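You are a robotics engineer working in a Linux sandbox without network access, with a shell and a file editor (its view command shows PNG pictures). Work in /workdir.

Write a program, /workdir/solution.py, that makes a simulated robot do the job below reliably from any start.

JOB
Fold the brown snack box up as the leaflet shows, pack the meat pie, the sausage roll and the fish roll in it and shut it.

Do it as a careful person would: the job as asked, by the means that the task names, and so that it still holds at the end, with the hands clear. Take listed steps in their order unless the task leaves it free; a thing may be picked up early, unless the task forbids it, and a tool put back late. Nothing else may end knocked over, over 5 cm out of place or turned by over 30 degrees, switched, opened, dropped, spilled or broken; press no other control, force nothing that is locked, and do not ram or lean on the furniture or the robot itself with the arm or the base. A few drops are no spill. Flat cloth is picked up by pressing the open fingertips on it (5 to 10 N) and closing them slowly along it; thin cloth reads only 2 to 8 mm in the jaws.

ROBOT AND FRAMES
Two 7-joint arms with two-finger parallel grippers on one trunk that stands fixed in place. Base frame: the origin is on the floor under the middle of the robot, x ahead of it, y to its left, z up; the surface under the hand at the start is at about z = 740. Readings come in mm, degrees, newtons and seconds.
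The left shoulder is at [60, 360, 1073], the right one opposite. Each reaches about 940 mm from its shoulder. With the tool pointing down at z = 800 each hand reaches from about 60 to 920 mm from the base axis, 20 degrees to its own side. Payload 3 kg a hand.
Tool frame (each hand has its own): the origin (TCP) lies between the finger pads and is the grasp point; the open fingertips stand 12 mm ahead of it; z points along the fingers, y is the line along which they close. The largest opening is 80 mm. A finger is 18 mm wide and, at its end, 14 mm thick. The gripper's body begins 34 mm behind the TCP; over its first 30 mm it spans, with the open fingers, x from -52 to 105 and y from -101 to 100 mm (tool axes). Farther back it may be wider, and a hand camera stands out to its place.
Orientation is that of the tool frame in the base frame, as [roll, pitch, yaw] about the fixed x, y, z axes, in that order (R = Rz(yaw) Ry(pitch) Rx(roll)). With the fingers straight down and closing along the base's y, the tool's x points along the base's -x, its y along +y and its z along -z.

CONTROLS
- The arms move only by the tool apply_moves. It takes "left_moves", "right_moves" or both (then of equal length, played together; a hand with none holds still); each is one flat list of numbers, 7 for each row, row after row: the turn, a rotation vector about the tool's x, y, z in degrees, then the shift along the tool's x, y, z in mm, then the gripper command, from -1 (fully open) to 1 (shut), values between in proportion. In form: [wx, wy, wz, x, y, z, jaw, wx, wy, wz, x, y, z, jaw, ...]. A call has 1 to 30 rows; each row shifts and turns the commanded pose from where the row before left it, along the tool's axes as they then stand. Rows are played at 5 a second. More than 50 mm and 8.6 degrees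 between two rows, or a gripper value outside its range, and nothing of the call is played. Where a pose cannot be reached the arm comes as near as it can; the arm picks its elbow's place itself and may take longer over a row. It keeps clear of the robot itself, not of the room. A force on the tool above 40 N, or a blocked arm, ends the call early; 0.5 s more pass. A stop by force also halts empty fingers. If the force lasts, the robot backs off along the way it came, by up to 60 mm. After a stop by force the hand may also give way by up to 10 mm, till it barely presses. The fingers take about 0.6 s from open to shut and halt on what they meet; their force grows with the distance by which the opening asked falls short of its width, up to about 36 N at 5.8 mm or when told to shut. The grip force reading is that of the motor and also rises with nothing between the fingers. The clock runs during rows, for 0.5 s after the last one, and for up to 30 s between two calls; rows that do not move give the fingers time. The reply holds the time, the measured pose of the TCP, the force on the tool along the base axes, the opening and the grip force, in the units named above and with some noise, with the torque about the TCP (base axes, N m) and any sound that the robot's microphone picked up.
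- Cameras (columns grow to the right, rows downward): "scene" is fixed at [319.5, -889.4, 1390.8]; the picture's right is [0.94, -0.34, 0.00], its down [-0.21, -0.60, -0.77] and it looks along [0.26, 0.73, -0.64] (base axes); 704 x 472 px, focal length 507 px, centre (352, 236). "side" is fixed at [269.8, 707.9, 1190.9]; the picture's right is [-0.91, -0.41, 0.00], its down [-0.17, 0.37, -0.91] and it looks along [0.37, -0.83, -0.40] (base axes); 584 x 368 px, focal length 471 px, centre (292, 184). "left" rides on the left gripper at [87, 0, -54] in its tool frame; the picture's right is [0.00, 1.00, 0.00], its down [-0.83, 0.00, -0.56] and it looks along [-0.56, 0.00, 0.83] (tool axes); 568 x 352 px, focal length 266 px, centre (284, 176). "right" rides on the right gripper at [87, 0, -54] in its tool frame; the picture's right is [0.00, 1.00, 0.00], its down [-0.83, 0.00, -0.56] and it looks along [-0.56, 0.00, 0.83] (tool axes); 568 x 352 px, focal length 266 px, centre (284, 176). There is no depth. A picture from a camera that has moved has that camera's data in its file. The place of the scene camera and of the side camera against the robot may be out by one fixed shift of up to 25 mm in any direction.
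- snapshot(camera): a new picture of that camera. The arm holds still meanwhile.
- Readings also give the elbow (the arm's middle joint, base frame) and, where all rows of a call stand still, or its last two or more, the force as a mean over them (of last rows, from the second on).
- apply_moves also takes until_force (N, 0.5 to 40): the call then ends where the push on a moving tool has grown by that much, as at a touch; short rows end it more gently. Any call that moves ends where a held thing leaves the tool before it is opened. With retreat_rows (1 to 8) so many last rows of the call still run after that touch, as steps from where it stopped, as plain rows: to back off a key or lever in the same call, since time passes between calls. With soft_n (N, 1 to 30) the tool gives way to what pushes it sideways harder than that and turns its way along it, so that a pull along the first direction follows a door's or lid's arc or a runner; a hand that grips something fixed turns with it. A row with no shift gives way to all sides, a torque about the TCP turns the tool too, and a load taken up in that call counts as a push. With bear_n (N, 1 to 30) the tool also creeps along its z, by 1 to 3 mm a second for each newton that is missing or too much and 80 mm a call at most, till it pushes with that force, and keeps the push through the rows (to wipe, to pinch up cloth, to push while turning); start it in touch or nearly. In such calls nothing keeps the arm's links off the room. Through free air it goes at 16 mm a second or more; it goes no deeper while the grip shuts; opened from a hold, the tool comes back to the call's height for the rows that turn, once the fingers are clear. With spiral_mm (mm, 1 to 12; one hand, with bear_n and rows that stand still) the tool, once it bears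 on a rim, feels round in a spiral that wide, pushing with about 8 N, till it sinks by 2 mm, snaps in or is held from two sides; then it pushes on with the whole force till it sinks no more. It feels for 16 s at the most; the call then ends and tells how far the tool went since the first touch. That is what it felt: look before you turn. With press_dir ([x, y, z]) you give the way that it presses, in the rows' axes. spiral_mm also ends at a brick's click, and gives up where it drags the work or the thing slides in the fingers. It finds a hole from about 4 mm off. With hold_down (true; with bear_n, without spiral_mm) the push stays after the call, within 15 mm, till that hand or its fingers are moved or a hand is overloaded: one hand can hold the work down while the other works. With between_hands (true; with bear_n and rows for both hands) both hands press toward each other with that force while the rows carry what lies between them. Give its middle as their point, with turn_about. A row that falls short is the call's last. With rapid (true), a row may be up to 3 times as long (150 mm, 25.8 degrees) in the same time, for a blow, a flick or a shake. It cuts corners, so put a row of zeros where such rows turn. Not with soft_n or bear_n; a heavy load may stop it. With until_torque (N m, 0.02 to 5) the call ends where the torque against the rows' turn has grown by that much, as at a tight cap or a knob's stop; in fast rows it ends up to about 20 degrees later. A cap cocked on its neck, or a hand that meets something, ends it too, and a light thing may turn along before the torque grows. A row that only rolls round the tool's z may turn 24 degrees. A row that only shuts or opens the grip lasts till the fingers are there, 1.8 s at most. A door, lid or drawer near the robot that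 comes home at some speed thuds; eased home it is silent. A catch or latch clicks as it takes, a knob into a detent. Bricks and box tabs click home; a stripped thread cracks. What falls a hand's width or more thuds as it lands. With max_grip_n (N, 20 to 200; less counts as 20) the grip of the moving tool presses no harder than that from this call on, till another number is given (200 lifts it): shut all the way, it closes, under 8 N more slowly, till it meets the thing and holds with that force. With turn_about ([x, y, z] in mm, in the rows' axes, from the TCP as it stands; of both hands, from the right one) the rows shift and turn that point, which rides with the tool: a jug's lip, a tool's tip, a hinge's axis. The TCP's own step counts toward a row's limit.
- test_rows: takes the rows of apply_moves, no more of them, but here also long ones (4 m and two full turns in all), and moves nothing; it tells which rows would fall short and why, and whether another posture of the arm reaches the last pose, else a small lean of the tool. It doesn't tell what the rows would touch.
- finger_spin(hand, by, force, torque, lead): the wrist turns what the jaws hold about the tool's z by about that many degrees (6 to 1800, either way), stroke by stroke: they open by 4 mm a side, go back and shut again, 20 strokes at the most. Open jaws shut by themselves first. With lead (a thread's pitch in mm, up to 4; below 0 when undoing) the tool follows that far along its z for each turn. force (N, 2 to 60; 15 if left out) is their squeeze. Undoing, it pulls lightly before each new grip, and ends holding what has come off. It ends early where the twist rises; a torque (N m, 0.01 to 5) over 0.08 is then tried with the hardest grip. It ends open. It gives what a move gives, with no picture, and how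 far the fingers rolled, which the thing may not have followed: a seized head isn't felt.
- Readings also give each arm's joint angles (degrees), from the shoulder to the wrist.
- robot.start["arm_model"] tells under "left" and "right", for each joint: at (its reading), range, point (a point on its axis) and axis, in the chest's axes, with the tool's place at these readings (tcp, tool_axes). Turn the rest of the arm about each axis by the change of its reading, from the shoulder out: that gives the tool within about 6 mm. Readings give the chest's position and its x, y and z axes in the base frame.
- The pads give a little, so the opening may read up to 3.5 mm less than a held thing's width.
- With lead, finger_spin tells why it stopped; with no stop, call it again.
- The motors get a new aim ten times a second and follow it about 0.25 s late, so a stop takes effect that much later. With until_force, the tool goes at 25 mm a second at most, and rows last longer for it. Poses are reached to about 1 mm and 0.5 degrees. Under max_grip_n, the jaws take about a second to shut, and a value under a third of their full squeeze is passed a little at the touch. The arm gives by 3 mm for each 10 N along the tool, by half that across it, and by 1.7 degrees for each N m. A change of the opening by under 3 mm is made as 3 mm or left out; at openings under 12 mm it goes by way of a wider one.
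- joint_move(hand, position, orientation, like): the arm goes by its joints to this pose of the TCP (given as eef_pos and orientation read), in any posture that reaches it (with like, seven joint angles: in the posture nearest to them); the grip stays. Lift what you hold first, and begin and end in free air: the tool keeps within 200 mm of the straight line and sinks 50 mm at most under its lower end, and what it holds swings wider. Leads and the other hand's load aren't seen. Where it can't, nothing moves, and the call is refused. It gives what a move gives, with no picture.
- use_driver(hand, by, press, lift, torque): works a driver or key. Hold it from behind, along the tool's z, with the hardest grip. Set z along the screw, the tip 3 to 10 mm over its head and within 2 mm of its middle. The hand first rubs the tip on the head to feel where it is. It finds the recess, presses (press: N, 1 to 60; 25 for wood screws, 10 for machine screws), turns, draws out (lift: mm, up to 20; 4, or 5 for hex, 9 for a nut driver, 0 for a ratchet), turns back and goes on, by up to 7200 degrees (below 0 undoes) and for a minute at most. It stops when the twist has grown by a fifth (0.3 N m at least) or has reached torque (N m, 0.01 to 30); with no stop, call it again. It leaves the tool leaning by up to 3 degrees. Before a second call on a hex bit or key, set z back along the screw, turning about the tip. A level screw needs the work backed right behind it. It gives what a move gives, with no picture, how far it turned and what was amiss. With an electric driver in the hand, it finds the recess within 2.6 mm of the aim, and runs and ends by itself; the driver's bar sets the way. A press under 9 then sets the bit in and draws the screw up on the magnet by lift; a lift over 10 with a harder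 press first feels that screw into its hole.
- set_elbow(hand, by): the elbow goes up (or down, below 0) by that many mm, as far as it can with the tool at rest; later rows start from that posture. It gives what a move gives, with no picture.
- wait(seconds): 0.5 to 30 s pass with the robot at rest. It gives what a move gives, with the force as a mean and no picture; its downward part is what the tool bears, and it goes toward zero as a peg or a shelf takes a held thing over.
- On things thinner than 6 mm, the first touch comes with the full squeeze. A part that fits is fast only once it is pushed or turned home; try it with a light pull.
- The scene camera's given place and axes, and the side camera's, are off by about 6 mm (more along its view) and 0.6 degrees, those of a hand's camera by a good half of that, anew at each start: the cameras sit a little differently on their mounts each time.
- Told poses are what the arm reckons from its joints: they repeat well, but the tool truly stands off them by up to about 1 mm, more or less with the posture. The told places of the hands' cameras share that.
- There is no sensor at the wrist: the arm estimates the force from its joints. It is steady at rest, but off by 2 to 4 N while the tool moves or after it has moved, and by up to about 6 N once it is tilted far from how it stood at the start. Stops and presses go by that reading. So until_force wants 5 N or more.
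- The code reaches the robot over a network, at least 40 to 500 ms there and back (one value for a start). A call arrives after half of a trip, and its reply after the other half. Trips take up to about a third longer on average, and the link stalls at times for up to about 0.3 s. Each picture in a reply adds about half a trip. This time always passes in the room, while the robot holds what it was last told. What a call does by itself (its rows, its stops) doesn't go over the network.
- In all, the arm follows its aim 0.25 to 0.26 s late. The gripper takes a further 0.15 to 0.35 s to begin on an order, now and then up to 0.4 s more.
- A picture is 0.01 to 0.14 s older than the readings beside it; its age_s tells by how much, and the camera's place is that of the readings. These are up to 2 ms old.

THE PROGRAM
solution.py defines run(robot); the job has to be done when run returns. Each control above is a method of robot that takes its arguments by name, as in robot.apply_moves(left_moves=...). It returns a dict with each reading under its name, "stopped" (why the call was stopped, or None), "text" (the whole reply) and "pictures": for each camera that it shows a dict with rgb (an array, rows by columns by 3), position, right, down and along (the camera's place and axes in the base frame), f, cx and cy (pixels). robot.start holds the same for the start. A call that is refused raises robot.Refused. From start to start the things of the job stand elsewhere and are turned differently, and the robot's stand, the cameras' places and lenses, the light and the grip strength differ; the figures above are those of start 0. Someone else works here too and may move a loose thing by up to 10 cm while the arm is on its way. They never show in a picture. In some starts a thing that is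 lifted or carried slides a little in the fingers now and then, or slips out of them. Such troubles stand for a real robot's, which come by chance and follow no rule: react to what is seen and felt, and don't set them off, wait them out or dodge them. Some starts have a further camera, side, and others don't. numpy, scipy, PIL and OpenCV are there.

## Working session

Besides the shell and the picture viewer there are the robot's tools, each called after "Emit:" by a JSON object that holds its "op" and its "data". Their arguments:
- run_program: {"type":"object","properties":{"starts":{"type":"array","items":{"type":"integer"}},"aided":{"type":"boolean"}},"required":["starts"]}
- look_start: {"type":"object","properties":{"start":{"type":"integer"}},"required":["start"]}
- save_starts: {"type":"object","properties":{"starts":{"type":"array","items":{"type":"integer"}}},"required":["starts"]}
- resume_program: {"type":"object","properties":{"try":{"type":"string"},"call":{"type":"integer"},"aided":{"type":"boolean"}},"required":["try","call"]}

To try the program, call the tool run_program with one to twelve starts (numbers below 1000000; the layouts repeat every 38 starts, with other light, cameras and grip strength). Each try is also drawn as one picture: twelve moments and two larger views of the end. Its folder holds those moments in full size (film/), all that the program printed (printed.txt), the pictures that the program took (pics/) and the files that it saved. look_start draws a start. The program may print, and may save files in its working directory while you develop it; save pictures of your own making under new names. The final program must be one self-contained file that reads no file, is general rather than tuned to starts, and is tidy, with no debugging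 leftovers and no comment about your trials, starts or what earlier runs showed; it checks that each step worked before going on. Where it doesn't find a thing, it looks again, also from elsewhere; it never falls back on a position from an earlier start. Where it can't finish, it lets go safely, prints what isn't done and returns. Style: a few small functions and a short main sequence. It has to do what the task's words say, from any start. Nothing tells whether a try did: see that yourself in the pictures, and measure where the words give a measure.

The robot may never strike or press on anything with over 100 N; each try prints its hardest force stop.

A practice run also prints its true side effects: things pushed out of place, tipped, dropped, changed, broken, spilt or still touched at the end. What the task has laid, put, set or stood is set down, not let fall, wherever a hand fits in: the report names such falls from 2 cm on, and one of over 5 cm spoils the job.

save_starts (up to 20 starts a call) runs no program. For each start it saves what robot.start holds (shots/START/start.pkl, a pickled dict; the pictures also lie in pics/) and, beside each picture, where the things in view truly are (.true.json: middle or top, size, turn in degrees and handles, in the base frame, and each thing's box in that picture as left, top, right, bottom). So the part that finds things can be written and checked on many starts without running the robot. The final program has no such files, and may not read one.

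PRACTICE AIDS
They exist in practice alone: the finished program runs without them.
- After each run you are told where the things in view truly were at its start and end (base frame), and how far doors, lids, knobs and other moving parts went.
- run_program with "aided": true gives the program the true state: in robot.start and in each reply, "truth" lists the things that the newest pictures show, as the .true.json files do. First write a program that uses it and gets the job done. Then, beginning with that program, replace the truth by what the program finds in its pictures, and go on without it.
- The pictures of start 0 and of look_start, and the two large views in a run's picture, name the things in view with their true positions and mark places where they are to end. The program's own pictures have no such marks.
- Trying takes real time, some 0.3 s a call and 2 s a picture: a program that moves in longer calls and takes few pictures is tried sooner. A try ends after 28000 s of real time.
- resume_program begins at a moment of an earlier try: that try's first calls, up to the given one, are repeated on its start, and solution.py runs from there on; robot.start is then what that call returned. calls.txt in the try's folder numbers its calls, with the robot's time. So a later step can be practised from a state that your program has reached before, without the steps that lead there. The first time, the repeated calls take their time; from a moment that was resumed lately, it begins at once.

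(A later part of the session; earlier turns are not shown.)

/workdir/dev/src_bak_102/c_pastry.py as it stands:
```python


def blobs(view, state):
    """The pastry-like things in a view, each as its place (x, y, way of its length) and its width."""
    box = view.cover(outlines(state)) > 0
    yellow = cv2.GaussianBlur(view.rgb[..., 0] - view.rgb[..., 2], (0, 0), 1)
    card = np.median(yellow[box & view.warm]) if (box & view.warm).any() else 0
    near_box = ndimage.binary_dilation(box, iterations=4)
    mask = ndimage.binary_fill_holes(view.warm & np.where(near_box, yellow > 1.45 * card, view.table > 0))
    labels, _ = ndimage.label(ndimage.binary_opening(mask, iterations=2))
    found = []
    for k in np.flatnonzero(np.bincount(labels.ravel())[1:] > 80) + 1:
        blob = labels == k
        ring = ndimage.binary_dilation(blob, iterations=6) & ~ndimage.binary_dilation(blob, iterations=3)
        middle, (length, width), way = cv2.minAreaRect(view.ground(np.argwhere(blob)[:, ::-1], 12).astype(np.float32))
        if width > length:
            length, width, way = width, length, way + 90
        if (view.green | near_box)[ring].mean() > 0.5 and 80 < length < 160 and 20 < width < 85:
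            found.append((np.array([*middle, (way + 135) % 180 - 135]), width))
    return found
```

```bash
cd /workdir; cat dev/grips.py; echo -----; cat dev/x5.py; echo -----; cat dev/x6.py; echo -----; cat dev/x7.py; echo ----; cat src/z_debug.py
```

```text
import glob,re,sys
for d in sorted(sum((glob.glob(f'/workdir/runs/{p}*') for p in sys.argv[1:]),[])):
    o=[];fl='';step='';n=0;card=[]
    for l in open(d+'/log.txt'):
        if l[0]=='[': step=l
        pk='pack' in step or 'clear' in step
        if 'held thing' in l:
            m=re.search(r'(\S+)/(\d+) q',l)
            if pk: fl+=f"!({m[1]}/{m[2]})"
            else: card.append(m[0][:-2])
        if l.startswith('    hold') and pk:
            m=re.match(r'\s+hold (meat pie|sausage roll|fish roll) (\S+) (\S+)',l)
            if m:
                if n%3==0: o.append(f"{m[1][0]}{m[2]}/{m[3]}{fl}"); fl=''
                n+=1
            else:
                t=l.split(); o.append(f"{t[1]}>{t[2]}/{t[3]}{fl}"+('X' if abs(float(t[5]))>6 else '')); fl=''
    print(d.split('/')[-1].replace('start',''),*o,fl,'| card',len(card))
-----
def exp(cell):
    zone = np.float32([(0, -900), (10, -900), (10, -890)])
    for rnd in range(2):
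        for kind in PASTRIES:
            try:
                for view in vantage_views(cell):
                    seen = blobs(view, cell.box)
                    if len(seen) >= 3: break
                for pastry in sorted(seen, key=partial(unlikeness, kind=kind)):
                    found, place = close_in(cell, make_room(cell, pastry, seen), [kind])
                    if found: break
                else: raise Failed('not found '+kind)
                grasp = take(cell, kind, place)
                goal = place+(-90, -60, 25)
                carry(cell, grasp, place, goal, 33); carry(cell, grasp, goal, place, 33); pastry_end(cell)
                if not lower(cell, place, moved(grasp, z=2)): raise Failed('blocked')
                loose, cell.loaded = moved(cell.aim[0], gap=PASTRIES[kind].width + 7), False
                cell.go(BASE, [loose, loose, level(loose, 80)], step=20)
            except Failed as e:
                dlog('  FAILED', e); recover(cell)
    raise SystemExit
STEPS[1] = ('clear the table', exp, None)
-----
def tz(cell, kind):
    e = pastry_end0(cell); t = TRUTH.get(kind); return e, (t['centre'][2]-740 if t else -1)
def pastry_end0(cell):
    TRUTH.clear(); return _bj(cell)
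def rd(cell):
    r = cell.reading; return f"{r['left_opening']}/{r['left_finger_force']}"
def exp(cell):
    for kind, gap in (('sausage roll', 35), ('fish roll', 27), ('meat pie', 52.5)):
        try:
            for view in vantage_views(cell):
                seen = blobs(view, cell.box)
                if len(seen) >= 3: break
            for pastry in sorted(seen, key=partial(unlikeness, kind=kind)):
                found, place = close_in(cell, make_room(cell, pastry, seen), [kind])
                if found: break
            else: raise Failed('not found '+kind)
            w = PASTRIES[kind].width
            if not lower(cell, place, grasp_at(place, w+18)): raise Failed('blocked')
            g = grasp_at(place, gap)
            for rnd in range(4):
                o = []
                cell.go(place, [moved(g, gap=w+1.5)]); o.append('c '+rd(cell))
                cell.go(place, [moved(g, gap=w+8)]); cell.go(place, [moved(g, z=z, gap=w+8) for z in (10, 30)]); cell.go(place, [moved(g, z=30)]); o.append('air '+rd(cell)); f0 = cell.reading['left_force'][2]
                for zs in ((24, 22, 20, 18), (16, 14, 12), (10, 8, 6), (4, 2, 1, 0)):
                    cell.go(place, [moved(g, z=z) for z in zs]); o.append(f"F{cell.reading['left_force'][2]-f0:.0f} e{cell.measured()[0,2]-cell.aim[0,2]:.1f} "+rd(cell))
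                e0, z0 = tz(cell, kind)
                cell.go(place, [moved(g, z=z) for z in (3, 8, 13, 18, 18, 18)]); e1, z1 = tz(cell, kind); o.append(f"up {rd(cell)} d{e1-e0:.0f} z{z0:.0f},{z1-18:.0f}")
                goal = place+(-90, -60, 25)
                carry(cell, g, place, goal, 33); carry(cell, g, goal, place, 33); e2, z2 = tz(cell, kind); o.append(f"carried {rd(cell)} d{e2-e0:.0f} z{z2-33:.0f}")
                cell.go(place, [moved(g, z=z) for z in (20, 13, 8, 5, 3, 2, 1)]+[moved(g, z=1, gap=w+10)]*3+[moved(g, gap=w+10)])
                dlog('W', kind[:4], ' | '.join(o))
        except Failed as e:
            dlog('  FAILED', e); recover(cell)
    raise SystemExit
STEPS[1] = ('clear the table', exp, None)
-----
def gap_px(rgb):
    g = rgb.astype(np.float32); grey = (g.min(2)/(g.max(2)+1) > 0.8) & (g.mean(2) > 95)
    band = grey[300:318].astype(float); xs = np.arange(568)
    L, Rr = band[:, :284], band[:, 284:]
    return (Rr.sum(0) @ xs[284:])/max(Rr.sum(), 1)-(L.sum(0) @ xs[:284])/max(L.sum(), 1)
def exp(cell):
    R = cell.robot
    def go(qs, m=0):
        r = R.apply_moves(left_moves=[v for k, q in enumerate(qs) for v in (0, 0, 0, m*(-1)**k, 0, 0, 1-q/40)]); cell.reading = r
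        return f"@{r['clock']:.1f} {r['left_opening']}/{r['left_finger_force']}"+('!'+r['stopped'][:7] if r['stopped'] else '')
    for kind, gaps in (('meat pie', (53, 52, 51, 50)), ('sausage roll', (35.4, 35, 35, 34))):
        for view in vantage_views(cell):
            seen = blobs(view, cell.box)
            if len(seen) >= 3: break
        for pastry in sorted(seen, key=partial(unlikeness, kind=kind)):
            found, place = close_in(cell, make_room(cell, pastry, seen), [kind])
            if found: break
        w = PASTRIES[kind].width
        lower(cell, place, grasp_at(place, w+18))
        cal = []
        for q in (w+3, w+18):
            go([q]); cal.append((gap_px(R.snapshot(camera='left')['pictures']['left']['rgb']), cell.reading['left_opening']))
        k = (cal[1][1]-cal[0][1])/(cal[1][0]-cal[0][0])
        for n, gap in enumerate(gaps):
            a = go([80]); b = go([gap], 0.3*(-1)**n); o = []
            for _ in range(12):
                r = R.snapshot(camera='left'); o.append(f"{cal[0][1]+k*(gap_px(r['pictures']['left']['rgb'])-cal[0][0]):.1f}")
            r = R.wait(seconds=0.5)
            dlog('T', kind[:4], gap, a, b, '|', *o, f"| @{r['clock']:.1f} {r['left_opening']}/{r['left_finger_force']}", [l for l in r['text'].split('\n') if 'held' in l])
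        go([w+18]); cell.aim = cell.measured(); cell.aim[0, 6] = w+18; cell.rise(130)
    raise SystemExit
STEPS[1] = ('clear the table', exp, None)
----


# ================= DEBUG
import pickle, time
np.set_printoptions(precision=1, suppress=True, linewidth=170)
TN = {'near side': 'right side', 'far side': 'left side', 'front wall': 'front wall', 'back wall': 'back wall', 'lid': 'lid', 'flap': 'lid flap',
      'near wing': 'right lid wing', 'far wing': 'left lid wing', 'near front ear': 'right front ear', 'far front ear': 'left front ear',
      'near back ear': 'right back ear', 'far back ear': 'left back ear'}
LOG = []; TRUTH = {}; LOGF = open('log.txt', 'w')
def dlog(*a): print(*a, file=LOGF, flush=True)
def trueframe(T):
    if 'brown snack box' not in T: return None
    A = [(0, 0)]; B = [T['brown snack box']['centre'][:2]]
    for k, v in {'back wall': (0, -96.5), 'front wall': (0, 96.5), 'right side': (-91.5, 0), 'left side': (91.5, 0)}.items():
        if k in T: A.append(v); B.append(T[k]['pivot'][:2])
    A = np.array(A, float); B = np.array(B, float); a = A-A.mean(0); b = B-B.mean(0)
    th = np.degrees(np.arctan2((a[:, 0]*b[:, 1]-a[:, 1]*b[:, 0]).sum(), (a*b).sum())) if len(A) > 1 else T['brown snack box']['yaw'] % 360-180
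    return np.r_[B.mean(0)-turn(z=th)[:2, :2] @ A.mean(0), th]
def _view(self, hand):
    r = self.robot.snapshot(camera=hand); T = {t['name'].replace('brown snack box ', ''): t for t in r.get('truth') or []}
    TRUTH.update(T); LOG.append(dict(hand=hand, picture=r['pictures'][hand], truth=T, box=self.box.copy(), mount=self.mounts[hand].copy(), clock=self.reading['clock'], step=STEP[0], aim=self.aim.copy()))
    return View(hand, r['pictures'][hand], self.mounts[hand])
Cell.view = _view
def report(cell, tag):
    tf = trueframe(TRUTH); o = []
    for c in CREASES:
        t = TRUTH.get(TN.get(c), {}).get('now')
        if c == 'inner wall' and 'wall top' in TRUTH and c in TRUTH: t = TRUTH['wall top']['now']+TRUTH[c]['now']
        if abs(cell.angle(c)) > 2 or abs(t or 0) > 2: o.append(''.join(w[0] for w in c.split())+('l' if c in ('flap', 'front wall') else '')+f'={cell.angle(c):.0f}/'+(f'{t:.0f}' if t is not None else '?'))
    dlog(f"  [{cell.reading['clock']:.0f}] {tag} {cell.box[:3]} err {cell.box[:3]-tf if tf is not None else None} n={SUP[0]}", *o, 'q3', *(int(cell.reading[h+'_joint angles'][2]) for h in HANDS))
SUP = [0]; STEP = ['']; _fe = fit_edges
def fit_edges(*a):
    r = _fe(*a); SUP[0] = r[1]; return r
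_look = Cell.look
def look(self, expected=None):
    TRUTH.clear(); _look(self, expected); report(self, 'look')
Cell.look = look
_play = Arms.play; NC = [0]
def play(self, path, **guard):
    s = _play(self, path, **guard); r = self.reading
    extra = [l for l in r['text'].split('\n') if not l.startswith(('clock', 'left_', 'right_', 'chest', 'stops so')) and 'joints allow' not in l]
    e = (self.measured()-path[-1])[:, :3]; I = lambda v: ','.join(str(int(round(x))) for x in v); B = self.box[:3]
    loc = lambda p: in_base(moved(p, *-B[:2]), (0, 0, -B[2]))
    if extra or np.abs(e).max() > 7.5 or VERBOSE: dlog(f"    [{r['clock']:.1f}]", *(f"{h[0].upper()} {I(loc(path[-1][k]))} e {I(e[k])} F {I(r[h+'_force'])} {r[h+'_opening']}/{r[h+'_finger_force']:.0f} q {I(np.array(r[h+'_joint angles'])[[0,2,4,6]])} |" for k, h in enumerate(HANDS)), *extra)
    return s
Arms.play = play
_sight = sight
def sight(cell, place):
    TRUTH.clear(); k, p = _sight(cell, place); t = TRUTH.get(k)
    dlog(f"  [{cell.reading['clock']:.0f}] sight z={cell.aim[0,2]:.0f} {k} {p} off {offset(place, p)}", t and f"err {placed(p[:2]-t['centre'][:2], (0,0,-cell.aim[0,3]))} {(p[2]-t['yaw']+90)%180-90:.0f}")
    return k, p
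_bj = pastry_end; BJ = []
def pastry_end(cell):
    TRUTH.clear(); r = _bj(cell); LOG[-1]['bj'] = True
    t = min((t for k, t in TRUTH.items() if k in PASTRIES), key=lambda t: np.linalg.norm(t['centre'][:2]-cell.aim[0, :2]), default=None)
    if cell.aim[0, 2] > 12: dlog(f"    hold {cell.aim[0,6]:.1f}", cell.reading['left_opening'], cell.reading['left_finger_force'], f"moved {r-BJ[-1]:.1f} of {BJ[-1]:.0f}", t and (t['name'], round(t['centre'][2]-LASTZ[0], 1)))
    elif t: LASTZ[0] = t['centre'][2]
    BJ.append(r); return r
LASTZ = [0]
_attempt = attempt
def attempt(cell, name, action, expected):
    STEP[0] = name; dlog(f"[{cell.reading['clock']:.0f}] {name}")
    def once(c):
        TRIES[0] += 1
        if TRIES[0] > MAXTRIES: raise SystemExit
        try: action(c)
        except (Failed, c.robot.Refused) as e: dlog('  FAILED', e); raise
    TRIES = [0]
    ok = _attempt(cell, name, once, expected)
    if action is survey: report(cell, 'survey'); dlog('  edge', cell.edge, cell.mounts)
    STATES.append((name, cell.reading['clock'], cell.box.copy(), cell.edge, {h: m.copy() for h, m in cell.mounts.items()}, cell.aim.copy()))
    if name == LAST: raise SystemExit
    return ok
def probe(cell, tag, cams=('scene', 'left')):
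    T = {}
    for c in cams:
        r = cell.robot.snapshot(camera=c); T.update({t['name'].replace('brown snack box ', ''): t for t in r.get('truth') or []})
    tf = trueframe(T); r = cell.reading; e = (cell.measured()-cell.aim)[:, :3]
    dlog(f"  [{r['clock']:.0f}] {tag} d={tf-cell.box[:3] if tf is not None else None} z={T.get('brown snack box', {}).get('centre', [0,0,0])[2]}", *(f"{''.join(w[0] for w in k.split())}={t['now']:.0f}" for k, t in T.items() if abs(t.get('now', 0)) > 2),
         'eL', e[0], 'eR', e[1], 'FL', np.array(r['left_force']), 'FR', np.array(r['right_force']), r['left_opening'], 'clicks', cell.clicks)
STATES = []; _run = run
def run(robot):
    try:
        if RESUME:
            cell = Cell(robot); name, _, cell.box, cell.edge, cell.mounts, cell.aim = min(RESUME, key=lambda r: abs(r[1]-robot.start['clock']))
            names = [s[0] for s in STEPS]
            for step in STEPS[names.index(name)+1:]:
                if not attempt(cell, *step): break
        else: _run(robot)
    except SystemExit: pass
    finally: pickle.dump((LOG, STATES), open('log.pkl', 'wb'))
```

```bash
cd /workdir; ls runs | tail -40; cat src/c_pastry.py; python dev/grips.py 104 2>&1 | head -100
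```

```text
092_start31
092_start32
092_start34
093_start23
093_start3
093_start32
093_start36
093_start4
093_start7
094_start36
095_start36
096_start36
097_start3
097_start36
098_start36
099_start36
100_start27
100_start3
100_start36
101_start27
101_start3
101_start36
101_start8
102_start36
103_start11
103_start23
103_start36
103_start9
104_start0
104_start10
104_start11
104_start23
104_start36
104_start5
104_start8
104_start9
105_start0
105_start36
106_start36
106_start5


Blob = namedtuple('Blob', 'place width slenderness')  # a place is x, y and the way of the thing's length


def blobs(view, state):
    """The pastry-like things in a view: warm ones on the table, and on the box those yellower than its card."""
    box = view.cover(outlines(state)) > 0
    yellow = cv2.GaussianBlur(view.rgb[..., 0] - view.rgb[..., 2], (0, 0), 1)
    card = np.median(yellow[box & view.warm]) if (box & view.warm).any() else 0
    near_box = ndimage.binary_dilation(box, iterations=4)
    mask = ndimage.binary_fill_holes(view.warm & np.where(near_box, yellow > 1.45 * card, view.table > 0))
    labels, _ = ndimage.label(ndimage.binary_opening(mask, iterations=2))
    found = []
    for k in np.flatnonzero(np.bincount(labels.ravel())[1:] > 80) + 1:
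        blob = labels == k
        ring = ndimage.binary_dilation(blob, iterations=6) & ~ndimage.binary_dilation(blob, iterations=3)
        middle, (length, width), way = cv2.minAreaRect(view.ground(np.argwhere(blob)[:, ::-1], 12).astype(np.float32))
        if width > length:
            length, width, way = width, length, way + 90
        if (view.green | near_box)[ring].mean() > 0.5 and 80 < length < 160 and 20 < width < 85:
            found.append(Blob(np.array([*middle, (way + 135) % 180 - 135]), width, length / width))
    return found
104_0 51.0>51.2/1.0!(48.8/4) 35.4>34.6/1.5 51.0>51.2/0.8!(51.2/1)X 49.7>50.2/0.5!(43.2/11)X 48.4>48.5/1.6!(48.5/1)X 47.1>47.2/0.9!(40.6/11) 35.4>35.3/1.6!(35.6/2) 27.9>28.1/1.1  | card 0
104_10 51.0>51.7/2.0 35.4>35.9/1.0!(33.5/3)X 34.1>34.3/1.8 27.9>28.7/1.5  | card 1
104_11 51.0>51.5/1.3!(50.4/25) 51.0>50.9/1.8!(50.9/1) 35.4>35.5/1.4!(35.3/1) 27.9>27.6/1.5!(27.7/2)  | card 0
104_23 51.0>50.2/1.3!(48.9/4) 51.0>51.0/1.4!(44.5/8) 35.4>35.4/1.5!(35.4/1) 27.9>27.0/2.5  | card 1
104_36 35.4>35.4/1.1!(35.4/1) 51.0>50.1/3.0!(49.5/4) 51.0>51.3/1.8!(45.1/10) 35.4>35.4/0.9!(35.6/2) 27.9>26.7/2.8  | card 1
104_5 27.9>28.1/0.0X 26.6>27.0/0.6X 25.3>25.5/2.1 35.4>34.6/1.8 51.0>51.7/1.8 35.4>35.7/0.0X 34.1>34.6/1.2 34.1>34.6/1.2 25.3>25.5/2.1!(25.5/2)  | card 1
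104_8 35.4>35.6/0.9 27.9>28.7/1.5 51.0>51.8/1.9 51.0>51.8/2.1 35.4>36.0/1.7!(30.4/10) 27.9>28.7/1.9  | card 0
104_9 51.0>51.3/1.7 35.4>35.4/1.3!(35.4/1) 27.9>28.5/2.2  | card 1
```

```bash
cd /workdir; python dev/grips.py 08 090 091 092 093 2>&1 | cut -c1-260; for f in x1 x2 x3 x4; do echo "--- $f"; cat dev/$f.py | cut -c1-220; done
```

```text
Traceback (most recent call last):
  File "/workdir/dev/grips.py", line 4, in <module>
    for l in open(d+'/log.txt'):
             ~~~~^^^^^^^^^^^^^^
FileNotFoundError: [Errno 2] No such file or directory: '/workdir/runs/080_start18/log.txt'
--- x1
def play(self, path, **guard):
    s=None
    if len(path)>22 and STEP[0].startswith('lay'):
        for a,b in ((0,11),(11,14),(14,16),(16,18)):
            s=_play(self,path[a:b],**guard); r=self.reading; e=(self.measured()-path[b-1])[:,:3]
            dlog(b,self.aim[0],e[0],e[1],np.array(r['left_force']),np.array(r['right_force']),r['left_opening'],np.array(r['left_joint angles']).round(),s)
            self.view('left'); dlog('    ',trueframe(TRUTH),TRUTH.get('left front ear',{}).get('now'))
            if s: raise SystemExit
        raise SystemExit
    return _play(self,path,**guard)
Arms.play=play
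--- x2
def roll_inner_wall(cell):
    def jaws(y, z, lean, gap):
        return FRONT.at(y, z, lean, -gap / 2, gap)
    holder = pose(0, -135, 0, 90, rx=20)
    keys = [((142, 39, 20, 80), 0), ((96, 42, 25, 80), 12), ((97, 42, 42, 80), 5), ((97, 42, 42, 48), 8),
            ((97, 39, 12, 40), 2), ((97, 32, 0, 36), 1), ((97, 13, 0, 36), 5), ((97, 13, 0, 26), 3)]
    cell.move([jaws(150, 130, 15, 80), jaws(150, 60, 20, 80), jaws(*keys[0][0])], hover(holder))
    cell.move(right=press(holder, -1))
    cell.clicks = 0
    cell.move([jaws(*key) for (a, _), (b, n) in zip(keys, keys[1:]) for key in np.linspace(a, b, n + 1)[1:]], step=8); probe(cell, 'rolled', ('scene',))
    def sq(lean, w): return moved(jaws(98, 14, lean, w), gap=0)
    cell.move([sq(0, 22)] * 6); probe(cell, 'shut', ('scene',)); dlog(cell.reading['left_finger_force'])
    for k in range(3):
        cell.move([sq(0, cell.reading['left_opening'])] * 12); probe(cell, 'hold', ('scene',))
    for k in range(3):
        for lean in (6, 12, 0):
            cell.move([sq(lean, cell.reading['left_opening'])] * 4); probe(cell, f'lean {lean}', ('scene',))
        if cell.reading['left_opening'] < 12: break
    cell.move([jaws(99, 14, 0, 14)] * 5); probe(cell, 'open', ('scene',))
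    raise SystemExit
STEPS[10] = (STEPS[10][0], roll_inner_wall, STEPS[10][2])
--- x3
_go = Arms.go
def go(self, frame, left=(), right=(), **kw):
    r = _go(self, frame, left, right, **kw)
    if 'wing' in STEP[0] and self.aim[:, 2].max() < 60: probe(self, f'n{len(left)},{len(right)}', ('scene',))
    return r
Arms.go = go
--- x4
def exp(cell):
    R = cell.robot
    def go(qs, m=0, ax=3):
        t0 = go.t; r = R.apply_moves(left_moves=[v for k, q in enumerate(qs) for v in (*[m*(-1)**k*(i == ax) for i in range(6)], 1-q/40)]); go.t = r['clock']
        return f"{r['clock']-t0:.1f}s:{r['left_opening']}"
    go.t = 0; go([48])
    for d in (0.5, 1, 1.4, 1.7, 2, 2.5, -1, -1.4, -1.7, -2.5):
        out = []
        for _ in range(2):
            go([48]); a = go([27]); out.append(a+'>'+go([27+d]*3))
        dlog('rest', d, *out)
    for m in (0, 1, 3, 8):
        for d in (0, 1, 1.4, 2, 2.8):
            out = []
            for _ in range(3):
                go([48]); out.append(go([27]+[27+d]*5, m))
            dlog('move', m, d, *out)
    raise SystemExit
STEPS[0] = ('find the card', exp, None)
```

```bash
cd /workdir; for r in 094 095 096 097 098 099; do for d in runs/${r}_*; do echo "== $d"; grep -v "sight\|^\[" $d/log.txt | cut -c1-230 | head -24; done; done
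```

```text
== runs/094_start36
  [28] survey [ 659.8 -170.1  -16.8] err None n=1172 q3 24 6
  edge 429.3183190560076 {'left': array([ 3.5, -0.1,  1.2,  0.2, -0.3, -0. ]), 'right': array([-0.5,  0.7, -8. , -0.3, -0.3,  0. ])}
meat pie steps 60.0/0.1 56.1/0.4 52.0/1.9! 49.9/2.5!  | 59.8/0.0 56.8/0.5 52.9/1.1! 44.2/10.4!  | 53.1/0.3! 48.3/3.3! | 45.5/6.9 43.9/10.1! | 52.9/0.4! 48.3/3.1! | 52.0/1.0 49.7/2.5! | 52.4/1.3 43.7/9.8! | 53.1/0.2! 48.1/3.1 | 52.
meat pie two 52.0/0.9 50.4/2.0  | 52.2/2.1 49.7/1.8!  | 52.4/1.4 49.0/2.6! | 53.4/0.1! 48.3/3.3! | 53.6/0.9 43.9/9.5! | 52.2/0.5 49.0/2.2! | 52.4/1.6 49.0/2.4! | 53.4/0.9 48.3/2.6! | 53.6/0.2 43.7/9.5! | 52.2/1.6 49.0/2.6! | 52.0/
meat pie direct 43.9/10.1!  | 47.8/4.3!  | 44.2/10.4! | 43.9/10.4! | 46.7/16.8! | 43.9/10.0! | 43.7/9.8! | 50.1/1.8 | 50.6/0.7! | 43.7/9.9! | 48.5/2.9! | 44.2/10.1!
sausage roll steps 44.9/0.0 41.9/0.0 38.0/0.7 28.8/10.4!  | 45.1/0.1 40.9/0.0 38.0/0.2 35.2/0.9  | 38.2/0.0 35.2/0.0 | 38.2/0.1 35.2/0.0 | 38.2/0.1 35.2/0.0 | 38.2/0.0 35.2/0.1 | 38.2/0.2 35.2/0.0 | 38.2/0.0 35.2/0.0 | 38.2/0.0 35
sausage roll two 38.2/0.1 35.2/0.0  | 38.2/0.0 35.2/0.0  | 38.2/0.0 35.2/0.1 | 38.2/0.2 35.2/0.0 | 38.2/0.1 35.2/0.1 | 38.2/0.0 35.2/0.0 | 38.2/0.0 35.2/0.1 | 38.2/0.2 35.2/0.0 | 38.2/0.0 35.2/0.0 | 38.2/0.0 35.2/0.1 | 38.2/0.1 35
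sausage roll direct 35.2/0.0  | 35.2/0.0  | 35.2/0.1 | 35.2/0.1 | 35.2/0.0 | 35.2/0.0 | 35.2/0.1 | 35.2/0.1 | 35.2/0.0 | 35.2/0.0 | 35.2/0.0 | 35.2/0.1
fish roll steps 37.0/0.1 32.9/0.0 30.1/0.3 26.7/0.0  | 36.8/0.1 33.8/0.1 30.6/0.0 26.9/0.3  | 29.9/0.0 27.1/0.4 | 30.1/0.1 27.1/0.6 | 30.1/0.0 27.1/0.1 | 30.1/0.0 27.1/0.2 | 30.1/0.0 27.1/0.1 | 30.1/0.1 27.1/0.1 | 30.1/0.0 27.1/0.
fish roll two 30.1/0.0 27.1/0.1  | 30.1/0.0 27.1/0.1  | 30.1/0.1 27.1/0.1 | 30.1/0.1 27.1/0.0 | 30.1/0.0 27.1/0.1 | 30.1/0.1 27.1/0.0 | 30.1/0.0 27.1/0.1 | 30.1/0.2 27.1/0.0 | 30.1/0.0 27.1/0.0 | 30.1/0.0 27.1/0.1 | 30.1/0.0 27.1/
fish roll direct 27.1/0.2  | 27.1/0.1  | 27.1/0.1 | 27.1/0.1 | 27.1/0.0 | 27.1/0.0 | 27.1/0.1 | 27.1/0.0 | 27.1/0.0 | 27.1/0.1 | 27.1/0.3 | 27.1/0.0
== runs/095_start36
  [28] survey [ 659.8 -170.   -16.8] err [-0.1 -2.  -0.1] n=1174 q3 24 7
  edge 429.54395034456365 {'left': array([ 3.5,  0.1,  1.1,  0.3, -0.3, -0. ]), 'right': array([-0.3,  0.7, -8. , -0.3, -0.2, -0. ])}
dict_keys(['stopped', 'text', 'every row is in reach', 'truth', 'pictures']) every row is in reach
== runs/096_start36
  [28] survey [ 659.8 -169.9  -16.8] err [-0.1 -1.8 -0.1] n=1173 q3 24 6
  edge 429.6805116258353 {'left': array([ 3.5, -0.1,  1. ,  0.2, -0.3, -0.1]), 'right': array([-0.1,  0.9, -7.9, -0.2, -0.3, -0. ])}
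meat pie 56 2.2s 57.3/0.1 57.3/0.1 57.3/0.1 | 1.8s 55.9/0.1 55.9/0.6 55.9/0.6 | 1.8s 55.9/0.0 56.1/0.1 56.1/0.3
meat pie 54 1.2s 46.9/7.4! 54.3/2.2 54.5/0.1 | 1.1s 46.9/6.8! 54.5/0.7 54.5/0.6 | 1.1s 47.1/7.5! 54.5/7.9 54.3/0.0
meat pie 53 1.2s 46.2/8.3! 52.9/1.1 52.9/1.9 | 1.4s 46.5/9.3! 52.9/0.9 53.1/0.6 | 1.3s 46.2/8.5! 53.1/0.8 53.1/0.4
meat pie 52 1.2s 45.5/9.4! 52.4/2.3 52.4/0.6 | 1.3s 49.5/3.6! 51.5/2.1 51.5/1.7 | 1.3s 45.8/8.9! 52.2/1.7 52.2/1.8
meat pie 51 1.2s 49.0/0.8! 49.5/2.8 49.5/3.0 | 1.2s 44.9/10.1! 51.5/1.8 52.0/2.4 | 1.4s 49.2/2.9! 52.0/7.5 51.3/1.5
meat pie 50 1.4s 44.2/10.8! 50.1/1.7 50.1/1.2 | 1.1s 48.1/1.1! 48.8/2.9 48.8/2.2 | 1.3s 43.9/10.3! 49.9/2.4 43.2/8.9
meat pie 49 1.4s 43.5/10.8! 49.5/2.3 49.5/1.9 | 1.4s 46.7/4.0! 48.5/4.5 49.0/2.2 | 1.2s 43.0/10.8! 49.0/2.5 49.5/1.1
sausage roll 37 1.4s 35.4/1.5 35.4/1.8 35.4/1.2 | 1.4s 35.4/0.9 35.4/1.6 35.4/1.1 | 1.4s 35.4/1.4 35.4/1.6 35.4/1.9
sausage roll 36 1.4s 35.2/2.3 35.2/1.4 35.2/1.4 | 1.6s 35.2/1.7 35.2/1.2 35.2/1.3 | 1.2s 35.2/2.3 35.0/1.0 35.0/1.6
sausage roll 35 1.1s 33.6/2.7! 33.6/2.3 33.6/2.4 | 1.6s 35.2/1.1! 35.2/1.5 35.2/1.3 | 1.4s 28.8/10.4! 34.7/0.3 34.7/0.3
sausage roll 34 1.2s 34.0/0.9 34.0/0.3 34.0/1.2 | 1.0s 32.7/1.9 32.4/1.3 32.4/1.8 | 1.2s 32.7/1.7 32.4/1.7 32.4/1.4
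sausage roll 33 1.4s 32.2/2.0 32.2/1.5 32.2/1.5 | 1.3s 32.2/1.2! 32.2/1.5 32.2/1.7 | 1.4s 32.2/1.1 32.2/1.2 32.2/1.7
sausage roll 32 1.3s 26.5/11.3! 32.0/0.0 32.0/0.4 | 1.2s 32.2/1.9 32.2/0.7 32.2/1.1 | 1.0s 30.6/2.3 33.1/0.1 33.1/0.1
fish roll 29 1.2s 27.6/1.5 27.6/1.7 27.6/1.7 | 1.0s 28.8/1.3 28.8/0.7 28.8/1.2 | 1.2s 29.0/0.5 29.0/0.9 29.0/0.6
fish roll 28 1.4s 26.9/2.2 26.9/2.2 26.9/1.8 | 1.4s 27.1/1.7 27.1/2.5 27.1/2.0 | 1.4s 26.9/1.8 26.9/2.1 26.9/2.6
fish roll 27 1.5s 26.9/2.0! 26.9/2.9 26.9/2.0 | 1.1s 21.4/12.5! 26.7/0.0 26.9/0.2 | 1.0s 26.9/0.0 26.9/0.0 26.9/0.1
fish roll 26 2.0s 25.5/0.0 25.8/0.5 25.8/0.5 | 1.2s 26.0/0.5 26.0/0.9 26.0/0.9 | 1.0s 26.2/0.5 26.2/0.9 26.2/0.8
fish roll 25 1.0s 23.9/2.0 23.9/1.8 23.9/2.4 | 1.9s 24.6/0.1 24.6/0.9 24.6/0.7 | 1.2s 25.1/1.0 25.1/1.2 25.1/0.4
fish roll 24 1.2s 23.0/2.7 23.0/2.0 23.0/2.0 | 1.4s 23.0/2.4 23.0/1.8 23.0/1.9 | 1.2s 23.0/1.9 23.0/2.4 23.0/2.0
fish roll 0 1.6s 10.8/27.8 10.8/28.1 10.8/27.6
fish roll 27 1.2s 26.9/0.1 26.9/0.0 26.9/0.1 | 1.0s 26.9/0.1 26.9/0.1 26.9/0.0 | 1.1s 26.9/0.1 26.9/0.0 26.9/0.0
fish roll 25 1.2s 24.8/0.0 24.8/0.1 24.8/0.1 | 1.2s 24.8/0.1 24.8/0.2 24.8/0.2 | 1.2s 24.8/0.1 24.8/0.2 24.8/0.1
== runs/097_start3
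  [24] survey [ 595.7 -208.2   -7.9] err [-1.2 -0.9 -0.2] n=1049 q3 25 21
  edge 378.2223536678765 {'left': array([-1.1, -2.6, -4.6, -0.2, -0.1,  0.2]), 'right': array([-2.2, -0.4, -3.4,  0.1, -0.2, -0.1])}
    [44.5] L -172,267,2,-56,0,0,56 e 1,0,8 F 0,1,3 56.1/0 q 21,11,-18,-16 | R 8,-246,220,98,0,0,80 e 0,0,0 F 1,1,2 79.9/0 q -32,22,-1,-100 | stopped in row 1 (left hand): the force on the tool passed its limit at 40 N (the reading
  FAILED stopped in row 1 (left hand): the force on the tool passed its limit at 40 N (the readings are from after the stop); the commanded pose is now the measured one
  [49] look [ 595.6 -208.7   -7.9] err [-1.3 -1.4 -0.1] n=364 q3 25 19
meat pie 56 56.1/0.1 56.1/0.1 z=13 | 57.1/0.1 57.1/0.1 z=13
meat pie 55 55.1/0.5 55.1/0.0 z=13 | 54.8/0.5 54.8/0.3 z=23
    [102.6] L -175,266,2,-56,0,0,54 e -1,1,-2 F 0,0,0 53.5/0 q 20,11,-21,-13 | R 20,-279,250,90,0,0,80 e 0,0,0 F 0,1,0 79.9/0 q -33,19,-1,-96 | stopped in row 3 (left hand): the held thing left the tool; the commanded pose is now 
meat pie 54 54.5/0.7 54.1/0.4 z=26 | 53.5/0.8 53.5/0.5 z=30
    [111.0] L -175,266,2,-56,0,0,53 e 0,0,0 F 0,0,0 53.1/1 q 20,12,-21,-13 | R 20,-279,250,90,0,0,80 e 0,0,0 F 1,2,1 79.9/0 q -33,19,-1,-96 | stopped in row 3 (left hand): the held thing left the tool; the commanded pose is now th
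meat pie 53 53.1/1.1 53.1/1.3 z=29 | 53.5/0.7 53.5/0.5 z=29
    [127.1] L -175,266,2,-56,0,0,52 e 0,0,0 F 0,0,0 45.9/10 q 20,12,-21,-13 | R 20,-279,250,90,0,0,80 e 0,0,0 F 0,1,1 79.9/0 q -33,19,-1,-96 | stopped in row 3 (left hand): the held thing left the tool; the commanded pose is now t
    [135.9] L -175,266,2,-56,0,0,52 e 0,0,0 F 0,0,0 51.5/2 q 20,12,-22,-13 | R 20,-279,250,90,0,0,80 e 0,0,0 F 1,0,0 79.9/0 q -33,19,-1,-96 | stopped in row 3 (left hand): the held thing left the tool; the commanded pose is now th
meat pie 52 52.5/1.3 52.5/0.9 z=29 | 51.5/1.4 51.5/2.3 z=28
sausage roll 38 38.0/1.0 38.0/1.1 z=19 | 38.0/0.3 38.0/0.3 z=13
sausage roll 37.5 37.3/1.0 37.3/1.2 z=25 | 38.0/1.1 38.0/0.8 z=18
sausage roll 37 37.3/1.2 38.0/2.9 z=20 | 35.3/0.8 35.3/1.4 z=29
sausage roll 36.5 36.6/0.6 37.0/1.4 z=25 | 35.0/1.5 35.3/2.0 z=29
sausage roll 36 35.6/0.3 36.0/1.4 z=20 | 36.0/0.3 36.6/2.3 z=20
fish roll 30 30.0/0.1 30.0/0.0 z=12 | 30.0/0.0 30.0/0.1 z=12
fish roll 29.5 29.7/1.6 29.7/1.9 z=28 | 29.7/1.1 29.7/1.7 z=28
fish roll 29 29.0/0.7 29.0/1.4 z=28 | 29.4/0.1 29.4/0.1 z=12
fish roll 28.5 28.4/0.0 28.4/0.1 z=12 | 28.4/0.0 28.4/0.0 z=12
fish roll 28 28.4/0.0 28.4/0.0 z=12 | 28.4/0.0 28.4/0.1 z=12
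== runs/097_start36
  [28] survey [ 659.7 -169.9  -16.8] err [-0.2 -1.9 -0.1] n=1174 q3 24 7
  edge 429.34853770368983 {'left': array([ 3.5, -0.2,  1.1,  0.2, -0.3, -0.1]), 'right': array([ 0.1,  0.9, -8.1, -0.2, -0.3, -0.1])}
    [58.1] L -228,241,2,-26,0,0,56 e -1,1,7 F -1,0,1 56.4/0 q 14,11,-16,-5 | R -14,-264,220,107,0,0,80 e 0,0,0 F 2,0,-1 80.0/0 q -14,7,0,-97 | stopped in row 1 (left hand): the force on the tool passed its limit at 40 N (the readi
  FAILED stopped in row 1 (left hand): the force on the tool passed its limit at 40 N (the readings are from after the stop); the commanded pose is now the measured one
  [65] look [ 659.6 -169.6  -16.7] err [-0.3 -1.5 -0.1] n=384 q3 27 28
    [84.7] L -228,241,2,-27,0,0,56 e 0,1,8 F -2,0,3 56.1/0 q 9,15,-23,0 | R 20,-280,250,90,0,0,80 e 1,0,0 F 2,0,-2 80.0/0 q -37,29,-3,-80 | stopped in row 1 (left hand): the force on the tool passed its limit at 40 N (the readings
  FAILED stopped in row 1 (left hand): the force on the tool passed its limit at 40 N (the readings are from after the stop); the commanded pose is now the measured one
  [90] look [ 659.7 -169.9  -16.8] err [-0.2 -1.9 -0.1] n=384 q3 34 28
meat pie 56 57.0/0.0 57.0/0.0 z=13 | 57.0/0.0 57.0/0.1 z=13
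meat pie 55 53.6/1.2 53.6/1.3 z=28 | 54.7/0.8 54.7/0.1 z=24
    [136.3] L -221,237,2,-25,0,0,54 e 0,0,-2 F 1,0,2 53.1/1 q 5,19,-31,7 | R 20,-280,250,90,0,0,80 e 0,0,1 F 1,-1,-1 80.0/0 q -36,28,-3,-80 | stopped in row 2 (left hand): the held thing left the tool; the commanded pose is now th
    [144.8] L -221,237,2,-25,0,0,54 e 0,1,0 F 0,-2,1 53.4/2 q 5,19,-30,7 | R 20,-280,250,90,0,0,80 e 0,0,0 F 1,-2,-1 80.0/0 q -36,28,-3,-80 | stopped in row 2 (left hand): the held thing left the tool; the commanded pose is now th
meat pie 54 52.9/1.2 52.9/0.6 z=31 | 53.4/0.9 53.4/1.2 z=29
    [153.2] L -221,237,2,-25,0,0,53 e 0,-1,0 F -2,0,0 51.3/3 q 5,19,-30,7 | R 20,-280,250,90,0,0,80 e 0,0,0 F 2,-2,-2 80.0/0 q -36,28,-3,-80 | stopped in row 2 (left hand): the held thing left the tool; the commanded pose is now t
    [160.0] L -221,237,2,-25,0,0,53 e 1,-1,9 F -1,-1,-1 52.9/0 q 4,20,-29,6 | R 20,-280,250,90,0,0,80 e 0,0,0 F 1,-1,-1 80.0/0 q -36,28,-3,-80 | stopped in row 1 (left hand): the force on the tool passed its limit at 40 N (the rea
  FAILED stopped in row 1 (left hand): the force on the tool passed its limit at 40 N (the readings are from after the stop); the commanded pose is now the measured one
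  [166] look [ 659.5 -170.   -16.7] err [-0.4 -1.9 -0.1] n=381 q3 26 27
== runs/098_start36
  [28] survey [ 659.8 -170.   -16.8] err [-0.2 -2.  -0.1] n=1169 q3 24 6
  edge 429.32095551581074 {'left': array([ 3.4, -0.2,  1.1,  0.2, -0.3, -0. ]), 'right': array([-0.1,  0.9, -8. , -0.2, -0.3, -0. ])}
direct 1.4s 45.1/11.2! 50.6/0.0 | 1.2s 44.6/9.5! 51.1/3.1 | 1.1s 44.9/10.1! 51.5/2.1 | 1.2s 45.1/9.4! 51.3/1.7 | 1.2s 49.5/2.3! 49.2/2.9
from80 1.1s 44.9/9.7! 60.7/0.2 | 1.2s 44.9/9.8! 51.1/7.1 | 1.4s 44.9/9.9! 51.3/4.1 | 1.2s 44.9/10.2! 51.3/1.7 | 1.2s 44.9/9.3! 50.8/0.8
from62 1.1s 44.9/9.8! 50.6/5.2 | 1.3s 44.6/9.0! 50.8/2.4 | 1.3s 44.9/9.8! 51.3/7.7 | 1.2s 49.5/2.8! 49.2/2.5 | 1.2s 44.9/9.3! 50.8/0.5
wiggle 1.2s 44.6/9.5! 51.5/2.3 | 1.2s 44.6/8.6! 50.6/2.2 | 1.1s 44.6/9.4! 50.6/2.7 | 1.1s 44.6/9.4! 51.5/4.9 | 1.3s 44.9/9.3! 51.3/2.0
ramp3 1.4s 49.0/3.3! 51.8/6.6 | 3.2s 45.3/11.1 51.5/1.6 | 3.3s 47.4/15.6! 51.3/1.7 | 1.7s 48.5/3.6! 52.0/1.2 | 1.7s 48.5/3.5! 51.5/7.9
ramp1 5.0s 50.6/0.1 51.3/1.3 | 3.0s 50.1/1.8! 50.1/2.1 | 2.9s 50.1/1.0! 50.6/1.9 | 9.2s 51.3/1.1 51.3/1.2 | 3.3s 50.6/1.7! 50.6/2.2
max20 1.6s 44.6/10.3! 50.8/0.3 | 1.7s 44.4/9.7! 50.6/1.9 | 1.8s 44.4/9.0! 51.3/1.2 | 1.6s 44.6/9.2! 50.8/1.3 | 1.5s 44.9/9.4! 50.4/1.2
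max20w 1.6s 44.9/9.7! 50.6/2.6 | 1.6s 49.2/2.9! 52.2/7.8 | 1.5s 49.2/2.6! 51.5/5.4 | 1.6s 44.4/8.9! 50.6/0.7 | 1.7s 44.6/10.1! 50.6/0.4
== runs/099_start36
  [28] survey [ 659.7 -170.1  -16.8] err [-0.3 -2.  -0.1] n=1170 q3 24 6
  edge 429.27984343716537 {'left': array([ 3.2,  0.2,  1. ,  0.3, -0.3, -0.1]), 'right': array([-0.2,  0.7, -8. , -0.3, -0.3, -0. ])}
sausage roll 1.2s 32.4/1.3! 33.1/2.9 | 1.2s 32.0/5.1 31.7/4.7 | 1.1s 31.5/5.7! 33.6/5.0 | 1.4s 31.7/1.2 34.7/0.1 | 1.9s 33.1/0.1 33.4/1.2 | 1.2s 33.6/0.7 33.6/0.7
fish roll 1.2s 26.5/3.1 26.5/2.4 | 1.3s 21.2/12.0! 26.0/0.5 | 5.6s 26.5/0.7 26.5/0.2 | 1.0s 26.5/0.2 26.5/0.5 | 1.0s 26.5/0.0 26.5/0.1 | 1.2s 26.5/0.1 26.5/0.0
```

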